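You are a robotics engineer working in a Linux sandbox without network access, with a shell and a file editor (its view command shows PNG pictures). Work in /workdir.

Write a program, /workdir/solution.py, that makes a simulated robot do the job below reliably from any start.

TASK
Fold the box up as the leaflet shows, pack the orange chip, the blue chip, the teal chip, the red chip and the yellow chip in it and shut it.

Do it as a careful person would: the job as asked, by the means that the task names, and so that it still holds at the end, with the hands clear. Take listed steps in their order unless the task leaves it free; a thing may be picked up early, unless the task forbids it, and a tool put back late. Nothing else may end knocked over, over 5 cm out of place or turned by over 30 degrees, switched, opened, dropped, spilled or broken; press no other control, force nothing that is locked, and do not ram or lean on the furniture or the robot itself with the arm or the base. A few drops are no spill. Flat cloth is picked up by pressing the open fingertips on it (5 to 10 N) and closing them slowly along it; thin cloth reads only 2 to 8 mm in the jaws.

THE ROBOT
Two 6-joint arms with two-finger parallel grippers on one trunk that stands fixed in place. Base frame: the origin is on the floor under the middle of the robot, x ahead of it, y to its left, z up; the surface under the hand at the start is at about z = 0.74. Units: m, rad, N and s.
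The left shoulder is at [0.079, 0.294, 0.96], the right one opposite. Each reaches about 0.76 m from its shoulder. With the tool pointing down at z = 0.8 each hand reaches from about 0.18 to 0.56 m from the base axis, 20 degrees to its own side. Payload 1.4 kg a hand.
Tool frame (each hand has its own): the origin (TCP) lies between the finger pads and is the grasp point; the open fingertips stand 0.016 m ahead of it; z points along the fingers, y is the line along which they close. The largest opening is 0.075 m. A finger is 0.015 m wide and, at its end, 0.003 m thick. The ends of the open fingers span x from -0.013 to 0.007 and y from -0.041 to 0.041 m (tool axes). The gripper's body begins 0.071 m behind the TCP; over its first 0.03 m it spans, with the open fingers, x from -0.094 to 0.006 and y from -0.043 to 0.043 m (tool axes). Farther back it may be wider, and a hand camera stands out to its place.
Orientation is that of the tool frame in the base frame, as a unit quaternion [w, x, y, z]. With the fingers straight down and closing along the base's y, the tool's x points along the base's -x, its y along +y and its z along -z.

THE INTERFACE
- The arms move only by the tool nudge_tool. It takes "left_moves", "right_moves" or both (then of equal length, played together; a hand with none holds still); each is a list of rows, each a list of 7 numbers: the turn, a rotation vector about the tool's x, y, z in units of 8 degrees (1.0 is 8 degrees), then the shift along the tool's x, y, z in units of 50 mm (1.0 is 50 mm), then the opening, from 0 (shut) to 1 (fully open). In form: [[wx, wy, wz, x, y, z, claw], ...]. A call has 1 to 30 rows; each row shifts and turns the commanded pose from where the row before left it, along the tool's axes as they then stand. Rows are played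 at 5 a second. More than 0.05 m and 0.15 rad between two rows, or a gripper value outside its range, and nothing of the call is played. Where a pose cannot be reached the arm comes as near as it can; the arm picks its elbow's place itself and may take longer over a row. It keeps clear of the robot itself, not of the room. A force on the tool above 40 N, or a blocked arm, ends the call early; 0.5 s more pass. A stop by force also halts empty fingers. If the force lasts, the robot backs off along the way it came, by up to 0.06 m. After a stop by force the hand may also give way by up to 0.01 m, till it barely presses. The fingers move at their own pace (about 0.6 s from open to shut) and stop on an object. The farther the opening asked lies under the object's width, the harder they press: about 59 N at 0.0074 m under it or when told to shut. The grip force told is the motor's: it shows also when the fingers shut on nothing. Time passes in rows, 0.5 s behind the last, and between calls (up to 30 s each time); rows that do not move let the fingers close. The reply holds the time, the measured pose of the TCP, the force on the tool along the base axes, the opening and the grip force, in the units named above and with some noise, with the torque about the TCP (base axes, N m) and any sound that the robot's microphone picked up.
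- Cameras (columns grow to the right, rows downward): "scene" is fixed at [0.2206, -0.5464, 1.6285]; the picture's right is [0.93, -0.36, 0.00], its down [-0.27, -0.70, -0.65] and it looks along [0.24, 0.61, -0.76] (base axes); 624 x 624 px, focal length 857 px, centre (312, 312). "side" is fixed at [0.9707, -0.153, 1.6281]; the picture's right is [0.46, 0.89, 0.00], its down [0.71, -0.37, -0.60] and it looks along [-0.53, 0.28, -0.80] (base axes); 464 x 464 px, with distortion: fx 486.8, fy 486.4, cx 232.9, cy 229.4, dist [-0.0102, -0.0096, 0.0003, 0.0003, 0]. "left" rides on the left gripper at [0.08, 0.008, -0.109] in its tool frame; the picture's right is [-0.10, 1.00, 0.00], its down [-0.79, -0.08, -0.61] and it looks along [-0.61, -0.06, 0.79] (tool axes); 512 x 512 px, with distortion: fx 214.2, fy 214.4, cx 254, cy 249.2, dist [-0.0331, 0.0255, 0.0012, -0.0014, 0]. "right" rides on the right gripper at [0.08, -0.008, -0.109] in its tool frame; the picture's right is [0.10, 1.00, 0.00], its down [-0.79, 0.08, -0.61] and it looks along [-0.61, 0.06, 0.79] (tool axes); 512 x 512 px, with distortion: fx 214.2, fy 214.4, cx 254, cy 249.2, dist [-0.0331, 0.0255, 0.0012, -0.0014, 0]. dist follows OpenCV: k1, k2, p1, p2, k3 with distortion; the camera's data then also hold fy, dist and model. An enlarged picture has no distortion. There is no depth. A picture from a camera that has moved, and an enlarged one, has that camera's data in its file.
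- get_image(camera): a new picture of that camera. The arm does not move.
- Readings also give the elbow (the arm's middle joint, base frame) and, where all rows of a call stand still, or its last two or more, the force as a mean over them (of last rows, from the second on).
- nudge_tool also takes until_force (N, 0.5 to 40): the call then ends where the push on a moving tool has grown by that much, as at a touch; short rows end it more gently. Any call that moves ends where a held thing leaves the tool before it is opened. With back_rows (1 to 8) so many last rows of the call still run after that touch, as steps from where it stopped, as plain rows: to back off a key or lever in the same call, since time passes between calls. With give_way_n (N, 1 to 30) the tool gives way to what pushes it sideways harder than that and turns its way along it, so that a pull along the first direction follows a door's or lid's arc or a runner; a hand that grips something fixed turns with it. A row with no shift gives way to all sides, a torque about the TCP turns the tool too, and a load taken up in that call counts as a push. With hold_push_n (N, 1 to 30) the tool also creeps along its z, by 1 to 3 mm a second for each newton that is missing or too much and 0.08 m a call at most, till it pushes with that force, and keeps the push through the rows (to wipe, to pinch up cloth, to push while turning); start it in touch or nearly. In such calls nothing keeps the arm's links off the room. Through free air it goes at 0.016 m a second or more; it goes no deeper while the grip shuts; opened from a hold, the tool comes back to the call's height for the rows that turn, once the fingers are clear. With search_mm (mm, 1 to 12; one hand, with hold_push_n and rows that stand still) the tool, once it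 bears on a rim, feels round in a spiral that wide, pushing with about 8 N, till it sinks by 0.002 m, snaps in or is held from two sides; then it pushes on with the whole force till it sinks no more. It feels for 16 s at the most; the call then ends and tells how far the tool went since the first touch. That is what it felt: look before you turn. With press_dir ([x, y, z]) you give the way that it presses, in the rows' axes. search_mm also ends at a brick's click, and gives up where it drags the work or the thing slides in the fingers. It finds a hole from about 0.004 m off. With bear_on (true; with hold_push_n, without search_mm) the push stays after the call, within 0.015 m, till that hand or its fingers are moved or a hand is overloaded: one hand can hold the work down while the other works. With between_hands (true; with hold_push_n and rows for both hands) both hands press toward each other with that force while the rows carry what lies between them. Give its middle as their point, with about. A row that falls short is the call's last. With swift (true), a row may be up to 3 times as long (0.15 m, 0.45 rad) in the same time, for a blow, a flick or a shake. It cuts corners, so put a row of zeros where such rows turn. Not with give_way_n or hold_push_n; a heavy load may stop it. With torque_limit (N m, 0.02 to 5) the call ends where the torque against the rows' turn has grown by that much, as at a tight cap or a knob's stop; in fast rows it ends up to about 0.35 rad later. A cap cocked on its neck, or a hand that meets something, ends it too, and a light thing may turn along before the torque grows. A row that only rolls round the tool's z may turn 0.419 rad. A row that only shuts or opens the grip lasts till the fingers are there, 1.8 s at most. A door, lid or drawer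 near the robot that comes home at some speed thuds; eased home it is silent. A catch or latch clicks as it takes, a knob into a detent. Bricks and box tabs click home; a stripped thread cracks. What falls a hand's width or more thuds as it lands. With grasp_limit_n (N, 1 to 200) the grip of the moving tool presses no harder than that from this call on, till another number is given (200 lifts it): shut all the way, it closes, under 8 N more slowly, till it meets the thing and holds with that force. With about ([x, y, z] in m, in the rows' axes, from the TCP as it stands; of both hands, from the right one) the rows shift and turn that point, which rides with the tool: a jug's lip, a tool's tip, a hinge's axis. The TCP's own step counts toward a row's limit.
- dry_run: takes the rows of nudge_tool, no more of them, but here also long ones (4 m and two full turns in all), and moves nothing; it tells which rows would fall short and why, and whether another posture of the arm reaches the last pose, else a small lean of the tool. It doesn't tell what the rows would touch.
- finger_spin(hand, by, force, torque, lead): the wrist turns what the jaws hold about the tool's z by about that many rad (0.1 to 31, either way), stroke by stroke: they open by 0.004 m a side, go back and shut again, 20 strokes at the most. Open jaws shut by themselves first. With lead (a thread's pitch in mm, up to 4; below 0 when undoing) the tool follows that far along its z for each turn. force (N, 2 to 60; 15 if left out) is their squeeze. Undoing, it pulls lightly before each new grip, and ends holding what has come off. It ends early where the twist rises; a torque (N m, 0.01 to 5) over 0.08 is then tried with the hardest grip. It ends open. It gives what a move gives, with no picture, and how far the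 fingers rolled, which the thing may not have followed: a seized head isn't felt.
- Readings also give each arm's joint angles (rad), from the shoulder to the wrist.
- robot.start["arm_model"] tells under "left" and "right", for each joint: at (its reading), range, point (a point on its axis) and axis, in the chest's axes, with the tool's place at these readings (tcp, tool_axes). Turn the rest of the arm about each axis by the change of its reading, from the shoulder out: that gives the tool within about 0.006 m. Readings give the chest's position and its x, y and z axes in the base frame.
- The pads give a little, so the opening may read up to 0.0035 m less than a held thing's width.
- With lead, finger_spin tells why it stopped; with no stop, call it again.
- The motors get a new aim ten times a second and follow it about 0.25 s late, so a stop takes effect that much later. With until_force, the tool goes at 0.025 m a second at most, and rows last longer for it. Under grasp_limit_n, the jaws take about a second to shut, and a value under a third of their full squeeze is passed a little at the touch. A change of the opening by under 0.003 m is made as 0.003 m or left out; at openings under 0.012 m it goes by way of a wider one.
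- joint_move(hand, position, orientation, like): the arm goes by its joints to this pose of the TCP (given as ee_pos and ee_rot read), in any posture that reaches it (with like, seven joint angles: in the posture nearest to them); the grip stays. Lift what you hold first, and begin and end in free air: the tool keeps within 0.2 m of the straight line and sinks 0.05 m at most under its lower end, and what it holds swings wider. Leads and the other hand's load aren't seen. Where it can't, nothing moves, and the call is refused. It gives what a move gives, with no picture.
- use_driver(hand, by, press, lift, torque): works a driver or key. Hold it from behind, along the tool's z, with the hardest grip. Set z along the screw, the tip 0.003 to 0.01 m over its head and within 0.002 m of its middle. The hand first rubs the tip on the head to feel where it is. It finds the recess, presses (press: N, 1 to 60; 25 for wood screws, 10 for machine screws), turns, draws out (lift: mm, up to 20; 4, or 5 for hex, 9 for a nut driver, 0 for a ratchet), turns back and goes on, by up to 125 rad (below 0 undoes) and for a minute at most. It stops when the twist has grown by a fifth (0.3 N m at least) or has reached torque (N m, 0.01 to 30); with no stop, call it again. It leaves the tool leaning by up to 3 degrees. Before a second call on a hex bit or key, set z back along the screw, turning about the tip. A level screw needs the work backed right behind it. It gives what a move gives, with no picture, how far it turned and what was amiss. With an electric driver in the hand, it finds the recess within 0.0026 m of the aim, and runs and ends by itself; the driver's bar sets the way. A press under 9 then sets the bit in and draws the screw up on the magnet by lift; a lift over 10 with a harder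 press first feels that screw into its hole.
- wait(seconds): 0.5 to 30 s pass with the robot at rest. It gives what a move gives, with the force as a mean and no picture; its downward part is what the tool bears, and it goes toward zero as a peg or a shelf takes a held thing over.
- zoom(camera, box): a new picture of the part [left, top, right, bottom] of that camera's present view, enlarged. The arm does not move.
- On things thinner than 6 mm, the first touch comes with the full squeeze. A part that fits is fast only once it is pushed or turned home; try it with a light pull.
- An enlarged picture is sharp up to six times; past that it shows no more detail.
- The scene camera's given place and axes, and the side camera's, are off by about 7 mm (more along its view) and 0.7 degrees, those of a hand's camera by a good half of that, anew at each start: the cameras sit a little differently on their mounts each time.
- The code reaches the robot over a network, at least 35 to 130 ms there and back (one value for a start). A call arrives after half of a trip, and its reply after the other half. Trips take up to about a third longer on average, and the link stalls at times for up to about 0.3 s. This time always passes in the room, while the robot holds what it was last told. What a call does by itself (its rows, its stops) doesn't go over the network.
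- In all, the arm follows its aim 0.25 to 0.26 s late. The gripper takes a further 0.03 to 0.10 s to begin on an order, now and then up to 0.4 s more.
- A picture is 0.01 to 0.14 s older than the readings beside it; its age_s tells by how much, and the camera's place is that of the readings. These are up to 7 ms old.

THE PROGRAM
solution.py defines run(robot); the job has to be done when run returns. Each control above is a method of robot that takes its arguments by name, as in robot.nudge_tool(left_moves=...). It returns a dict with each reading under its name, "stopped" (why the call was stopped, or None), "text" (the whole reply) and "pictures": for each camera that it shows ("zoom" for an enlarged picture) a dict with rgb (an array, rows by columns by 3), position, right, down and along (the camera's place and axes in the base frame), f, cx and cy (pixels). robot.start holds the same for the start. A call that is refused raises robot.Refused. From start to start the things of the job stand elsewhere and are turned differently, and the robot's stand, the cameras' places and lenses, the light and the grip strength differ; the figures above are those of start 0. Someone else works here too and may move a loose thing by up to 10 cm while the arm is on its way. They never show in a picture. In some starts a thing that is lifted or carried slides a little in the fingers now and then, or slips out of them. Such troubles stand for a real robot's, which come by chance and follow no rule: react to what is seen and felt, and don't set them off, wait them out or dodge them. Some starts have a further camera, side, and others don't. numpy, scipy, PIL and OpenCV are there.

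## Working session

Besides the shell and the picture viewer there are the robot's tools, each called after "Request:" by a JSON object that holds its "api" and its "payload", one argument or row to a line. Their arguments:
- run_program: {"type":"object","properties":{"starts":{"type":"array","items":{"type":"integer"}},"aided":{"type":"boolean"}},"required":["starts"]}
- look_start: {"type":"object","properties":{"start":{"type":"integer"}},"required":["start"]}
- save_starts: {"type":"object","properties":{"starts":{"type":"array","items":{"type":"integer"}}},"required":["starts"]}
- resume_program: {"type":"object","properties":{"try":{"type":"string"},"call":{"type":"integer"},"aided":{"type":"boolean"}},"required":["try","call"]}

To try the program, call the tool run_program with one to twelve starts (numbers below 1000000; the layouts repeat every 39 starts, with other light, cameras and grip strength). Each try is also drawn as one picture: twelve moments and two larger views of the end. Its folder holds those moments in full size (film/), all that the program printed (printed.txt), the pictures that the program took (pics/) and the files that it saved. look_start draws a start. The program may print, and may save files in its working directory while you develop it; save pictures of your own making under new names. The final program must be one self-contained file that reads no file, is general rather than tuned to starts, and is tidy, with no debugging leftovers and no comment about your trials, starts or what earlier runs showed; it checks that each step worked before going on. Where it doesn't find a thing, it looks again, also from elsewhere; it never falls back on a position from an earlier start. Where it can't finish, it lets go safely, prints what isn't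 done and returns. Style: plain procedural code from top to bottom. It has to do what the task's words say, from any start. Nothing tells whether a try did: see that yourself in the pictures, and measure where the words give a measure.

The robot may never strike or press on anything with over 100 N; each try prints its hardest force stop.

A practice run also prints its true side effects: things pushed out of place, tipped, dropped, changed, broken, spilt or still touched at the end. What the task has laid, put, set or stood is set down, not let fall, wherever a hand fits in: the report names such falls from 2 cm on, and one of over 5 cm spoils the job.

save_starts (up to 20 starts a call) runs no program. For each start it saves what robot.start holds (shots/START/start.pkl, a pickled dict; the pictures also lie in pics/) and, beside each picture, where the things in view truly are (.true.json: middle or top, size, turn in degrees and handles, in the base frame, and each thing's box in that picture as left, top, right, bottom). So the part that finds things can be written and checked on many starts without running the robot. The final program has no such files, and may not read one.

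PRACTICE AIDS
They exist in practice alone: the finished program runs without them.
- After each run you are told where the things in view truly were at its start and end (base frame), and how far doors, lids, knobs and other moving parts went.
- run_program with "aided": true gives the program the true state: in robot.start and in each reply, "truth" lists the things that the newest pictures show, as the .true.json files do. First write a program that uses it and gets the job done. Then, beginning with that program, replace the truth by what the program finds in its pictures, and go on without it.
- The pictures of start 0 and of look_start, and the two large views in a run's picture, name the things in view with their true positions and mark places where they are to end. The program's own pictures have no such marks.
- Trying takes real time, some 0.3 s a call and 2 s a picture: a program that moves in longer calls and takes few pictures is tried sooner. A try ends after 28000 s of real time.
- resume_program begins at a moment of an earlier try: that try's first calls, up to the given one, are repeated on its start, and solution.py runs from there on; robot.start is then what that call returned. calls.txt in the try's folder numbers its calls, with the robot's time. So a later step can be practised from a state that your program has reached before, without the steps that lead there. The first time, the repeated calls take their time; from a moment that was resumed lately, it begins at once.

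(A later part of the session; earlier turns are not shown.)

View /tmp/m.png

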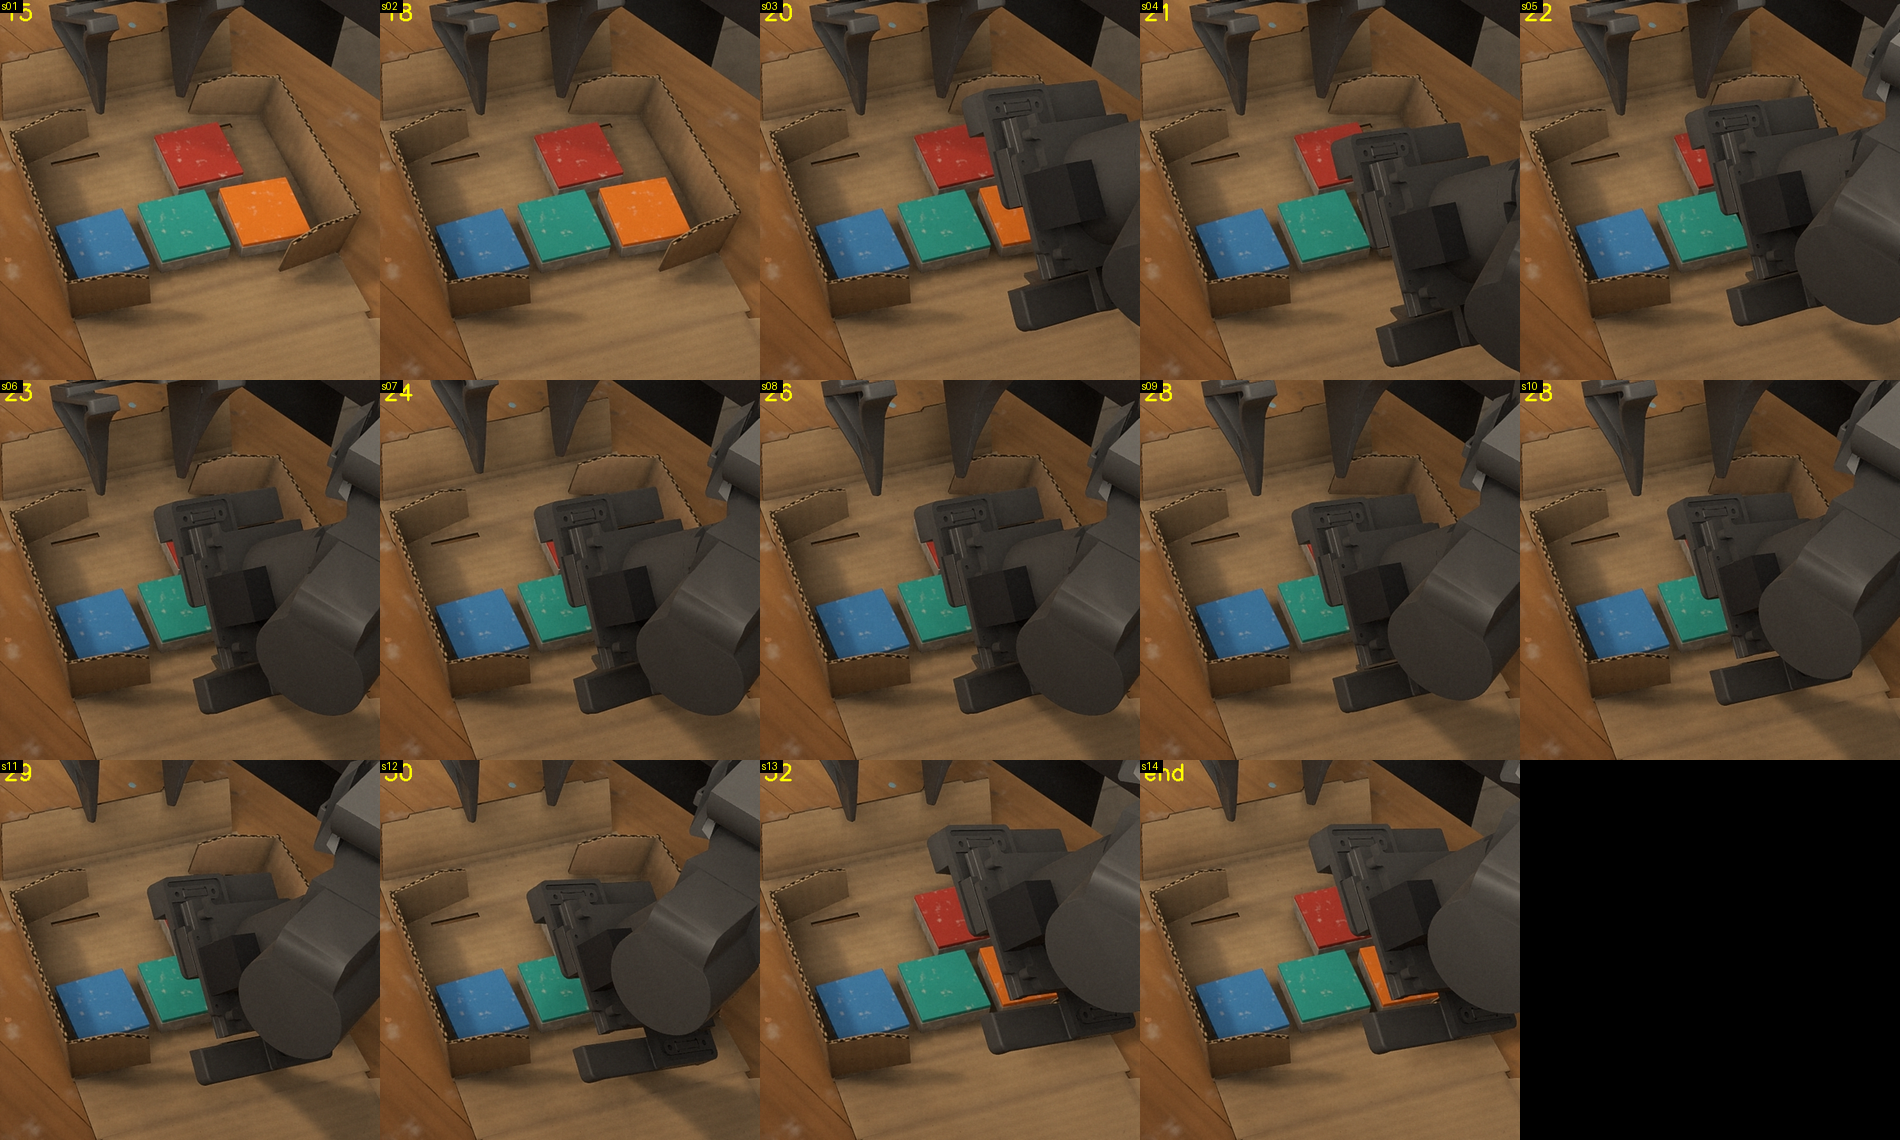

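```bash
cd /workdir; wc -l src/*.py; cat src/a_geom.py
```

```text
  153 src/a_geom.py
  244 src/b_arm.py
  142 src/c_cam.py
  365 src/d_fold.py
  185 src/e_pack.py
    9 src/x1.py
   37 src/y_truth.py
   96 src/z_dev.py
 1231 total
"""Fold a roll-end mailer from its flat blank, pack five chips in it and shut it.

Poses are 4x4 matrices in the base frame; lengths are in m and angles in rad unless they pass through D().
The box's own frame has x to its right, y toward the lid and its origin in the middle of its floor.
"""
import math
import re

import cv2
import numpy as np
from scipy.optimize import least_squares
from scipy.spatial.transform import Rotation

D = math.radians
UP = np.array([0.0, 0.0, 1.0])
TABLE = 0.74
CARD = 0.003
TIP = 0.016
OPEN = 0.075


class Blocked(Exception):
    """A move was out of reach or ended early."""


class Stuck(Exception):
    """A step did not work, also when it was tried again."""


# ---------------------------------------------------------------- geometry

def unit(v):
    v = np.asarray(v, float)
    return v / np.linalg.norm(v)


def wrap(angle):
    return (angle + math.pi) % (2 * math.pi) - math.pi


def turn(vec):
    return cv2.Rodrigues(np.asarray(vec, float))[0]


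def turn_of(R):
    return Rotation.from_matrix(R).as_rotvec()


def frame(R=np.eye(3), p=(0, 0, 0)):
    T = np.eye(4)
    T[:3, :3], T[:3, 3] = R, p
    return T


def inverse(T):
    return frame(T[:3, :3].T, -T[:3, :3].T @ T[:3, 3])


def apply(T, points):
    return np.asarray(points, float) @ T[:3, :3].T + T[:3, 3]


def twist(x):
    return frame(turn(x[:3]), x[3:6])


def twist_of(T):
    return np.r_[turn_of(T[:3, :3]), T[:3, 3]]


def shifted(T, v):
    return frame(T[:3, :3], T[:3, 3] + v)


def lifted(T, dz):
    return shifted(T, dz * UP)


def hinge(point, axis, angle):
    R = turn(np.asarray(axis, float) * angle)
    return frame(R, point - R @ point)


def flat_pose(x, y, yaw, z=TABLE + CARD / 2):
    return frame(turn(UP * yaw), (x, y, z))


def yaw_of(T):
    return math.atan2(T[1, 0], T[0, 0])


def tool_axes(heading, pitch=0.0, lean=0.0):
    """Fingers down with the camera looking toward heading; pitch swings the tips that way, lean to its left."""
    return turn(UP * heading) @ turn([lean, 0, 0]) @ turn([0, -pitch, 0]) @ np.diag([-1.0, 1, -1])


def tip_at(point, R, tip=(0.004, 0, TIP)):
    """The tool pose with axes R that has the given point of the tool at point."""
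    return frame(R, point - R @ tip)


# ---------------------------------------------------------------- the blank

def make_panels():
    """name: (parent, point on the crease, crease axis, outline), for the flat blank."""
    def whole(half):
        return half + [(-x, y) for x, y in half[::-1]]

    def own(s, points):
        return [(s * x, y) for x, y in points][::s]

    panels = {
        "floor": (None, (0, 0), (1, 0), whole([(96.5, -69), (96.5, 69)])),
        "front wall": ("floor", (0, -69), (-1, 0), whole([(97.9, -114.2), (97.9, -76), (96.5, -69)])),
        "wall top": ("front wall", (0, -114.2), (-1, 0), whole([(93.3, -120.9), (93.6, -114.2)])),
        "inner wall": ("wall top", (0, -120.9), (-1, 0),
                       whole([(35.2, -162.5), (37, -165.5), (68.8, -165.5), (70.6, -162.5), (90.9, -162.5), (93.3, -120.9)])),
        "back wall": ("floor", (0, 69), (1, 0), whole([(96.5, 69), (96.5, 114)])),
        "lid": ("back wall", (0, 114), (1, 0), whole([(92.5, 114), (92.5, 242.2)])),
        "flap": ("lid", (0, 242.2), (1, 0), whole([(87.3, 242.2), (75.8, 278.8)])),
    }
    for tag, s in (("right", 1), ("left", -1)):
        panels[tag + " side"] = ("floor", (s * 96.5, 0), (0, -s),
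                                 own(s, [(96.5, -65.8), (141.5, -65.8), (141.5, 65.8), (96.5, 65.8)]))
        panels[tag + " front ear"] = (tag + " side", (s * 119.6, -65.6), (-1, 0),
                                      own(s, [(99.8, -123.4), (129.4, -123.4), (139.4, -103.8), (139.4, -65.6), (99.8, -65.6)]))
        panels[tag + " back ear"] = (tag + " side", (s * 119.6, 65.6), (1, 0),
                                     own(s, [(99.8, 65.6), (139.6, 65.6), (139.6, 98.1), (129.6, 117.9), (99.8, 117.9)]))
        panels[tag + " wing"] = ("lid", (s * 92.3, 190), (0, -s),
                                 own(s, [(92.3, 120.2), (99, 121.7), (106.5, 127), (114.1, 135), (129.3, 162.1), (129.3, 221.1), (92.3, 235.5)]))
    return {name: (parent, np.r_[point, 0] / 1000, np.r_[axis, 0.0], np.array(outline) / 1000)
            for name, (parent, point, axis, outline) in panels.items()}


PANELS = make_panels()
NAMES = list(PANELS)
OUTLINE = np.array([(x, y, 0) for panel in PANELS.values() for x, y in panel[3]])
MIDDLE = np.array([0, 0.057, 0])
BOX = {"pose": None, "angles": dict.fromkeys(NAMES[1:], 0.0)}


def panel_frames(pose, angles):
    """For each panel, the map from flat-blank coordinates to the frame that pose is given in; angles in degrees."""
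    frames = {}
    for name, (parent, point, axis, _) in PANELS.items():
        frames[name] = pose if parent is None else frames[parent] @ hinge(point, axis, D(angles.get(name, 0)))
    return frames


def crease_frame(name, pose):
    """A frame on the table at this panel's crease, with x pointing out over the panel."""
    _, point, axis, _ = PANELS[name]
    return pose @ frame(turn(UP * math.atan2(axis[0], -axis[1])), point)
```

```bash
cd /workdir; cat src/b_arm.py src/c_cam.py
```

```text
# ---------------------------------------------------------------- the arms

SHOULDER = {"left": np.array([0.06, 0.3, 0.96]), "right": np.array([0.06, -0.3, 0.96])}
LOW = np.array([-2.55, -1.5, 0.12, -1.52, 0.06, -2.04])
HIGH = np.array([2.55, 2.03, 3.03, 1.52, 3.08, 2.04])
# An arm at the joint angles HOME, from its shoulder: a point on each axis with that axis, and the tool.
HOME = np.array([0, 0, 1, 1, 1, 0]) * math.pi / 2
JOINTS = np.array([[[0, 0, 0], [0, 0, -1]], [[0.02, 0, 0], [0, 1, 0]], [[0.02, 0, 0.264], [0, 1, 0]],
                   [[0.265, 0, 0.324], [0, 1, 0]], [[0.265, 0, 0.25], [1, 0, 0]], [[0.265, 0, 0.25], [0, 0, 1]]])
TOOL = frame(np.diag([-1.0, 1, -1]), (0.221, 0, 0.0837))
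# Give per N m of each joint: of its motor, which the readings show, and of its gear, which they do not.
SOFT = np.array([0.0038, 0.0035, 0.005, 0.06, 0.057, 0.1])
SAG = np.radians([0, 0.04, 0.1, 0.6, 0.4, 0])
PARK = {"left": frame(tool_axes(0.6, 0.4), (0.33, 0.52, 0.95)), "right": frame(tool_axes(0, 0.4), (0.36, -0.3, 0.95))}
NOW = {}
ARMS = {}


def fk(hand, q):
    """The tool pose for six joint angles, and each joint's point and axis."""
    T, joints = frame(p=SHOULDER[hand]), []
    for (point, axis), angle in zip(JOINTS, q - HOME):
        joints.append((apply(T, point), T[:3, :3] @ axis))
        T = T @ hinge(point, axis, angle)
    return T @ TOOL, joints


def ik(hand, T):
    """Joint angles for a tool pose, elbow up; None where it is too far."""
    w = apply(T, (-0.044, 0, -0.1663)) - SHOULDER[hand]
    azimuth = math.atan2(w[1], w[0])
    R = turn(UP * -azimuth) @ T[:3, :3]
    pitch, lean = math.atan2(R[0, 2], -R[2, 2]), math.asin(np.clip(R[1, 2], -1, 1))
    x, z = math.hypot(w[0], w[1]) - 0.02 - 0.074 * math.sin(pitch), w[2] + 0.074 * math.cos(pitch)
    upper, fore, kink = 0.264, math.hypot(0.245, 0.06), math.atan2(0.06, 0.245)
    c = (x * x + z * z - upper ** 2 - fore ** 2) / (2 * upper * fore)
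    if abs(c) >= 1:
        return None
    bend = math.acos(c)
    shoulder = math.atan2(x, z) - math.atan2(fore * math.sin(bend), upper + fore * math.cos(bend))
    rest = turn([-lean, 0, 0]) @ turn([0, pitch, 0]) @ R
    return np.array([-azimuth, shoulder, bend + kink, math.pi - pitch - shoulder - bend - kink, math.pi / 2 + lean,
                     math.atan2(-rest[0, 1], rest[1, 1])])


def sag(T, joints):
    """How far the arm's own weight bends its gears."""
    points, axes = np.array(joints).transpose(1, 0, 2)
    masses = [(1.47, (points[1] + points[2]) / 2, 2), (0.98, (points[2] + points[3]) / 2, 3), (0.87, points[4], 4),
              (0.7, apply(T, (-0.04, 0, -0.1)), 6)]
    levers = np.array([sum(kg * (p - points[j]) for kg, p, borne_by in masses if j < borne_by) for j in range(6)])
    return -9.81 * SAG * (axes[:, 0] * levers[:, 1] - axes[:, 1] * levers[:, 0])


def margin(hand, T):
    """How far, in rad, the pose lies inside the joints' ranges."""
    q = ik(hand, T)
    return -9 if q is None else min((q - LOW).min(), (HIGH - q).min())


def radial(hand, point):
    return math.atan2(*(point - SHOULDER[hand])[1::-1])


def radius(hand, point):
    return np.linalg.norm((point - SHOULDER[hand])[:2])


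def far_pitch(point, least):
    """How many degrees the right hand has to be tipped out to reach a point near the table."""
    return max(least, 31 + (radius("right", point) - 0.6) * 230)


def read_pose(hand):
    w, x, y, z = NOW["reply"][hand + "_ee_rot"]
    return frame(Rotation.from_quat([x, y, z, w]).as_matrix(), NOW["reply"][hand + "_ee_pos"])


def read_gap(hand):
    return NOW["reply"][hand + "_finger_gap"]


def read_grip(hand):
    return NOW["reply"][hand + "_grip_force"]


def true_pose(hand):
    """Where the tool really is, by its readings, the calibration and the load that the motors show."""
    arm = ARMS[hand]
    q = ik(hand, read_pose(hand))
    bent = SAG / SOFT * (q - ik(hand, arm["aim"]) + arm["bias"])
    return lifted(arm["shift"] @ fk(hand, q + arm["offsets"] + sag(*fk(hand, q)) + bent)[0], arm["level"])


def aim_for(hand, T, load=None):
    """The command that puts the real tool at T while it bears load: (force on the tool, its point in the tool)."""
    arm = ARMS[hand]
    q = ik(hand, inverse(arm["shift"]) @ lifted(T, -arm["level"]))
    if q is not None:
        pose, joints = fk(hand, q)
        q = q - arm["offsets"] - sag(pose, joints) + arm["trim"]
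        if load is not None:
            q -= (SOFT + SAG) * [np.cross(apply(pose, load[1]) - point, load[0]) @ axis for point, axis in joints]
    if q is None or (q < LOW).any() or (q > HIGH).any() or ik(hand, fk(hand, q)[0]) is None:
        raise Blocked(f"the {hand} hand cannot reach {T[:3, 3].round(2)}")
    return fk(hand, q)[0]


def between(hand, a, b, step, swing):
    """Poses from a to b on a straight line, turning the way the joints would."""
    qa, qb = ik(hand, a), ik(hand, b)
    n = max(1, math.ceil(np.linalg.norm(b[:3, 3] - a[:3, 3]) / step), math.ceil(np.linalg.norm(turn_of(a[:3, :3].T @ b[:3, :3])) / swing))
    if n > 3:
        n = max(n, math.ceil(abs(qb - qa).max() / swing))
    while True:
        poses = [frame(fk(hand, qa + (qb - qa) * t)[0][:3, :3], a[:3, 3] + (b[:3, 3] - a[:3, 3]) * t) for t in np.arange(1, n + 1) / n]
        if all(np.linalg.norm(turn_of(p[:3, :3].T @ q[:3, :3])) < 0.148 for p, q in zip([a] + poses, poses)):
            return poses
        n += 1


def rows_for(start, path):
    rows = []
    for pose, gap in path:
        d = twist_of(inverse(start) @ pose)
        rows.append([*map(float, d[:3] / D(8)), *map(float, d[3:] / 0.05), float(np.clip(gap / OPEN, 0, 1))])
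        start = pose
    return rows


def move(hand, poses, gap=None, load=None, step=0.03, swing=0.12, holding=False, **options):
    """Take the real tool through poses; gap and load hold for all of them or are given for each."""
    arm = ARMS[hand]
    poses = [poses] if isinstance(poses, np.ndarray) else poses
    gaps = np.broadcast_to(arm["gap"] if gap is None else gap, len(poses))
    loads = load if isinstance(load, list) else [load] * len(poses)
    path, last, last_gap = [], arm["aim"], gaps[0]
    for pose, gap, load in zip(poses, gaps, loads):
        part = between(hand, last, aim_for(hand, pose, load), step, swing)
        path += zip(part, np.linspace(last_gap, gap, len(part) + 1)[1:])
        last, last_gap = part[-1], gap
    slips = 0
    while path:
        reply = NOW["reply"] = NOW["robot"].nudge_tool(**{hand + "_moves": rows_for(arm["aim"], path[:30])}, **options)
        NOW["clicks"] += reply["text"].count("click")
        arm["aim"], arm["gap"] = path[:30][-1]
        stopped = reply["stopped"] or ("out of reach" if "out of reach" in reply["text"] else "")
        if not stopped:
            path = path[30:]
            continue
        # A stop sets the commands of both hands back to where the hands stand.
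        other = "left" if hand == "right" else "right"
        pressing = ARMS[other]["aim"]
        for reset in (hand, other) if reply["stopped"] else (hand,):
            ARMS[reset].update(aim=read_pose(reset), unsure=True)
        slips += 1
        # Card that slides between the fingers ends a call too, which matters only when something is carried.
        if holding or slips > 8 or "held thing" not in stopped:
            arm["gap"] = min(read_gap(hand), OPEN) if read_grip(hand) < 15 else 0
            raise Blocked(stopped)
        if np.linalg.norm((pressing - ARMS[other]["aim"])[:3, 3]) > 0.005:
            back = [(pose, ARMS[other]["gap"]) for pose in between(other, ARMS[other]["aim"], pressing, step, swing)]
            NOW["robot"].nudge_tool(**{other + "_moves": rows_for(ARMS[other]["aim"], back)})
            ARMS[other]["aim"] = pressing
        row = re.search(r"row (\d+)", stopped)
        path = path[min(int(row[1]) if row else 30, len(path)) - 1:]
        path = [(pose, path[0][1]) for pose in between(hand, arm["aim"], path[0][0], step, swing)] + path[1:]


def can_go(hand, poses):
    """Whether the hand gets through these poses within its reach and clear of the robot."""
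    try:
        aims = [ARMS[hand]["aim"]] + [aim_for(hand, T) for T in poses]
    except Blocked:
        return False
    path = [(pose, OPEN) for a, b in zip(aims, aims[1:]) for pose in between(hand, a, b, 0.05, 0.14)[::-3][::-1]]
    try:
        return "short" not in NOW["robot"].dry_run(**{hand + "_moves": rows_for(aims[0], path)})["text"]
    except NOW["robot"].Refused:
        return False


def settle(hand, T, gap=None, **options):
    """Go to T in free air and trim away the error that the joints' friction leaves."""
    arm = ARMS[hand]
    arm["trim"] = arm["bias"]
    move(hand, [T] * 2, gap, **options)
    arm["trim"] = np.clip(ik(hand, arm["aim"]) - ik(hand, read_pose(hand)), -0.03, 0.03)
    arm["bias"] = 0.7 * arm["bias"] + 0.3 * arm["trim"]


def correct(hand, T, gain):
    """Trim the next commands by a share of the way that is still missing to T."""
    arm = ARMS[hand]
    error = ik(hand, inverse(arm["shift"]) @ T) - ik(hand, inverse(arm["shift"]) @ true_pose(hand))
    most = np.array([0.02, 0.02, 0.025, 0.12, 0.12, 0.05])
    arm["trim"] = np.clip(arm["trim"] + gain * error, -most, most)


def restate(hand):
    """Rows are relative, and a stop leaves their origin unsure; a joint move in free air fixes it again."""
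    T = read_pose(hand)
    x, y, z, w = map(float, Rotation.from_matrix(T[:3, :3]).as_quat())
    NOW["reply"] = NOW["robot"].joint_move(hand=hand, position=T[:3, 3].tolist(), orientation=[w, x, y, z],
                                           like=NOW["reply"][hand + "_joint angles"])
    ARMS[hand].update(aim=T, unsure=False)


def rise(hand, height=0.085):
    """Go straight up until the fingertips are this high above the table, tipping the hand out where reach asks for it."""
    T = true_pose(hand)
    dz = TABLE + TIP + height - T[2, 3]
    if dz > 0.003:
        axis = np.cross(T[:3, 3] - SHOULDER[hand], UP)
        tipped = [lifted(frame(turn(unit(axis) * a) @ T[:3, :3], T[:3, 3]), dz) for a in (0, 0.15, 0.3, 0.45)]
        move(hand, max(tipped, key=lambda U: min(margin(hand, U), 0.12, margin(hand, T))))
    if ARMS[hand]["unsure"]:
        restate(hand)


def hover(hand, T, gap=None, height=0.085):
    """Rise to the travelling height and go over T."""
    rise(hand, height)
    move(hand, lifted(T, max(0, TABLE + TIP + height - T[2, 3])), gap)


def park(hand, height=0.12):
    rise(hand, height)
    move(hand, PARK[hand])


def let_go(hand):
    """Open the fingers, take the load off the hand and lift it."""
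    ARMS[hand]["trim"] = ARMS[hand]["bias"]
    for _ in range(3):
        try:
            move(hand, [lifted(true_pose(hand), 0.003)] * 2, min(read_gap(hand) + 0.014, OPEN), grasp_limit_n=200)
            return rise(hand)
        except Blocked:
            continue


def wait(seconds):
    NOW["reply"] = NOW["robot"].wait(seconds=seconds)
# ---------------------------------------------------------------- cameras

def camera_pose(pic):
    u, _, vt = np.linalg.svd(np.array([pic["right"], pic["down"], pic["along"]], float).T)
    return frame(u @ vt, pic["position"])


def project(pic, points):
    """Column and row of points that are given in the camera's own axes."""
    x, y = (points[..., k] / np.maximum(points[..., 2], 1e-3) for k in (0, 1))
    if "dist" in pic:
        k1, k2, p1, p2, k3 = pic["dist"]
        x, y = np.clip(x, -2, 2), np.clip(y, -2, 2)
        r2 = x * x + y * y
        g = 1 + r2 * (k1 + r2 * (k2 + r2 * k3))
        x, y = x * g + 2 * p1 * x * y + p2 * (r2 + 2 * x * x), y * g + p1 * (r2 + 2 * y * y) + 2 * p2 * x * y
    return np.stack([pic["cx"] - 0.5 + pic["f"] * x, pic["cy"] - 0.5 + pic.get("fy", pic["f"]) * y], -1)


def wake(robot):
    NOW.update(robot=robot, reply=robot.start, clicks=0)
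    for hand in SHOULDER:
        mount = inverse(read_pose(hand)) @ camera_pose(robot.start["pictures"][hand])
        ARMS[hand] = dict(aim=read_pose(hand), gap=OPEN, trim=np.zeros(6), bias=np.zeros(6), offsets=np.zeros(6),
                          shift=np.eye(4), level=0.0, unsure=False, mount=mount, told_mount=mount)


def hand_camera(hand, q):
    """Where the hand's camera really is, for joint angles that include the sag."""
    arm = ARMS[hand]
    return arm["shift"] @ fk(hand, q + arm["offsets"])[0] @ arm["mount"]


def view_pose(hand, target, distance, heading, pitch, lean=0.0):
    """The tool pose from which the hand's camera sees target well above the fingertips."""
    R, mount = tool_axes(heading, pitch, lean), ARMS[hand]["mount"]
    return frame(R, target - R @ (mount[:3, 3] + distance * mount[:3, :3] @ unit((0, -0.42, 1))))


def take_view(hand, points):
    """An enlarged picture of these points by the hand's camera, with the camera's calibrated pose."""
    arm, whole = ARMS[hand], NOW["robot"].start["pictures"][hand]
    size = len(whole["rgb"])
    uv = np.clip(project(whole, apply(inverse(true_pose(hand) @ arm["mount"]), points)), 0, (size, 0.62 * size))
    half = int(np.clip(np.ptp(uv, axis=0).max() / 2, 45, size / 2))
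    u, v = (int(k) for k in np.clip((uv.min(0) + uv.max(0)) / 2, half, size - half))
    pic = NOW["robot"].zoom(camera=hand, box=[u - half, v - half, u + half, v + half])["pictures"]["zoom"]
    q = ik(hand, camera_pose(pic) @ inverse(arm["told_mount"]))
    q = q + sag(*fk(hand, q))
    return dict(pic, hand=hand, joints=q, pose=hand_camera(hand, q), mount=arm["mount"])


def view_from_above(hand, target, reach, turned=0, height=0.11):
    """Put the hand's camera over target and enlarge what lies within reach of it; turned is in degrees from radial."""
    rise(hand)
    far = radius(hand, target)
    for extra in (0, 10, -10, 20, -20, 30):
        for share in (1, 0.5, 0):
            pitch = D(np.clip(12 + (far - 0.38) * 110, -5, 40) + extra)
            poses = [view_pose(hand, target, d, radial(hand, target) + D(turned * share), pitch) for d in np.arange(0.05 + 1.6 * reach, 0.6, 0.02)]
            T = next((T for T in poses if T[2, 3] > TABLE + TIP + height), poses[-1])
            if margin(hand, T) > 0.1 and T[0, 3] > 0.24 and can_go(hand, [T]):
                move(hand, [T] * 3, OPEN)
                return take_view(hand, target + [(reach * math.cos(a), reach * math.sin(a), 0) for a in np.arange(8) * math.pi / 4])
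    raise Blocked(f"the {hand} camera finds no place to look from")


def survey_poses(hand, count):
    """Tool poses of all sorts from which the hand's camera sees the flat blank, in an order that keeps the ways short."""
    rng, poses = np.random.default_rng(len(hand) + count), []
    for k in range(4000):
        target = apply(BOX["pose"], (rng.uniform(-0.06, 0.06), rng.uniform(-0.06, 0.16), 0))
        wide = k / 4000
        T = view_pose(hand, target, rng.uniform(0.24, 0.34 + 0.6 * wide), radial(hand, target) + rng.uniform(-1.5, 1.5),
                      rng.uniform(-0.35, 0.7), rng.uniform(-0.65, 0.65))
        if 0.09 < T[2, 3] - TABLE < 0.26 and 0.29 < T[0, 3] < 0.5 and abs(T[1, 3] - SHOULDER[hand][1]) < 0.45 and margin(hand, T) > 0.2:
            poses.append(T)
        if len(poses) == count:
            break
    return sorted(poses, key=lambda T: ik(hand, T)[5])


def fit_arms(sightings):
    """Fit both arms' joint offsets, camera mounts and stands, and the blank's place, to the cameras' sightings of the blank."""
    start = BOX["pose"]
    spread = np.r_[np.tile(np.r_[np.radians([0.7, 0.5, 0.5, 2, 2, 2, 0.3, 0.3, 0.3]), [0.003] * 3, 0.005, 0.005], 2), NOW.get("blank", (0.1, 0.1, 0.3))]

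    def errors(x):
        x = x * spread
        for hand, own in zip(SHOULDER, (x[:14], x[14:28])):
            ARMS[hand].update(offsets=own[:6], mount=ARMS[hand]["told_mount"] @ twist(own[6:12]), shift=frame(p=(*own[12:], 0)))
        BOX["pose"] = start @ flat_pose(*x[28:], z=0)
        return np.array([weight @ twist_of(inverse(BOX["pose"] @ seen) @ hand_camera(hand, q)) for hand, q, seen, weight in sightings])

    def robust(x):
        e = errors(x)
        size = np.sum(e * e, 1, keepdims=True) / 12 + 1e-9
        return np.r_[(e * np.sqrt(np.log1p(size) / size)).ravel(), x]

    x = least_squares(lambda x: np.r_[errors(x).ravel() * 0.3, x], np.zeros(31), max_nfev=6).x
    return np.linalg.norm(errors(least_squares(robust, x, max_nfev=12).x), axis=1)


def sight_blank(hand, count, sightings):
    for T in survey_poses(hand, count):
        if can_go(hand, [T]):
            move(hand, [T] * 3, OPEN)
            view = take_view(hand, apply(BOX["pose"], OUTLINE * 1.15))
            found = camera_on_blank(view)
            if found:
                seen, information = found
                noise = np.linalg.inv(information) + np.diag(np.repeat([D(0.12), 0.0006], 3) ** 2)
                sightings.append((hand, view["joints"], seen, np.linalg.cholesky(np.linalg.inv(noise)).T))
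                if sum(s[0] == hand for s in sightings) in (1, 2, 4):
                    fit_arms(sightings)
    park(hand)


def calibrate():
    """Find the blank, and learn from views of it where the hands and their cameras really are."""
    for _ in range(3):
        park("right")
        find_blank()
        park("left")
        sightings = []
        for hand, count in (("left", 10), ("right", 14), ("left", 6)):
            sight_blank(hand, count, sightings)
        errors = fit_arms(sightings)
        hands = np.array([s[0] for s in sightings])
        if all((errors[hands == hand] < 6).sum() >= max(6, 0.75 * (hands == hand).sum()) for hand in SHOULDER):
            return
    raise Stuck("the hands' cameras do not agree on the blank")


def look(*names, hand="left"):
    """Look at the box and bring its pose and these creases' angles up to date."""
    frames = panel_frames(BOX["pose"], BOX["angles"])
    target = apply(BOX["pose"], (0, 0.03, 0.01))
    if names:
        target = target + 0.6 * (apply(frames[names[0]], PANELS[names[0]][1]) - target)
    view = view_from_above(hand, target, 0.18, height=0.11 if BOX["angles"]["back wall"] < 10 and "back wall" not in names else 0.17)
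    update_box(view, names)
```

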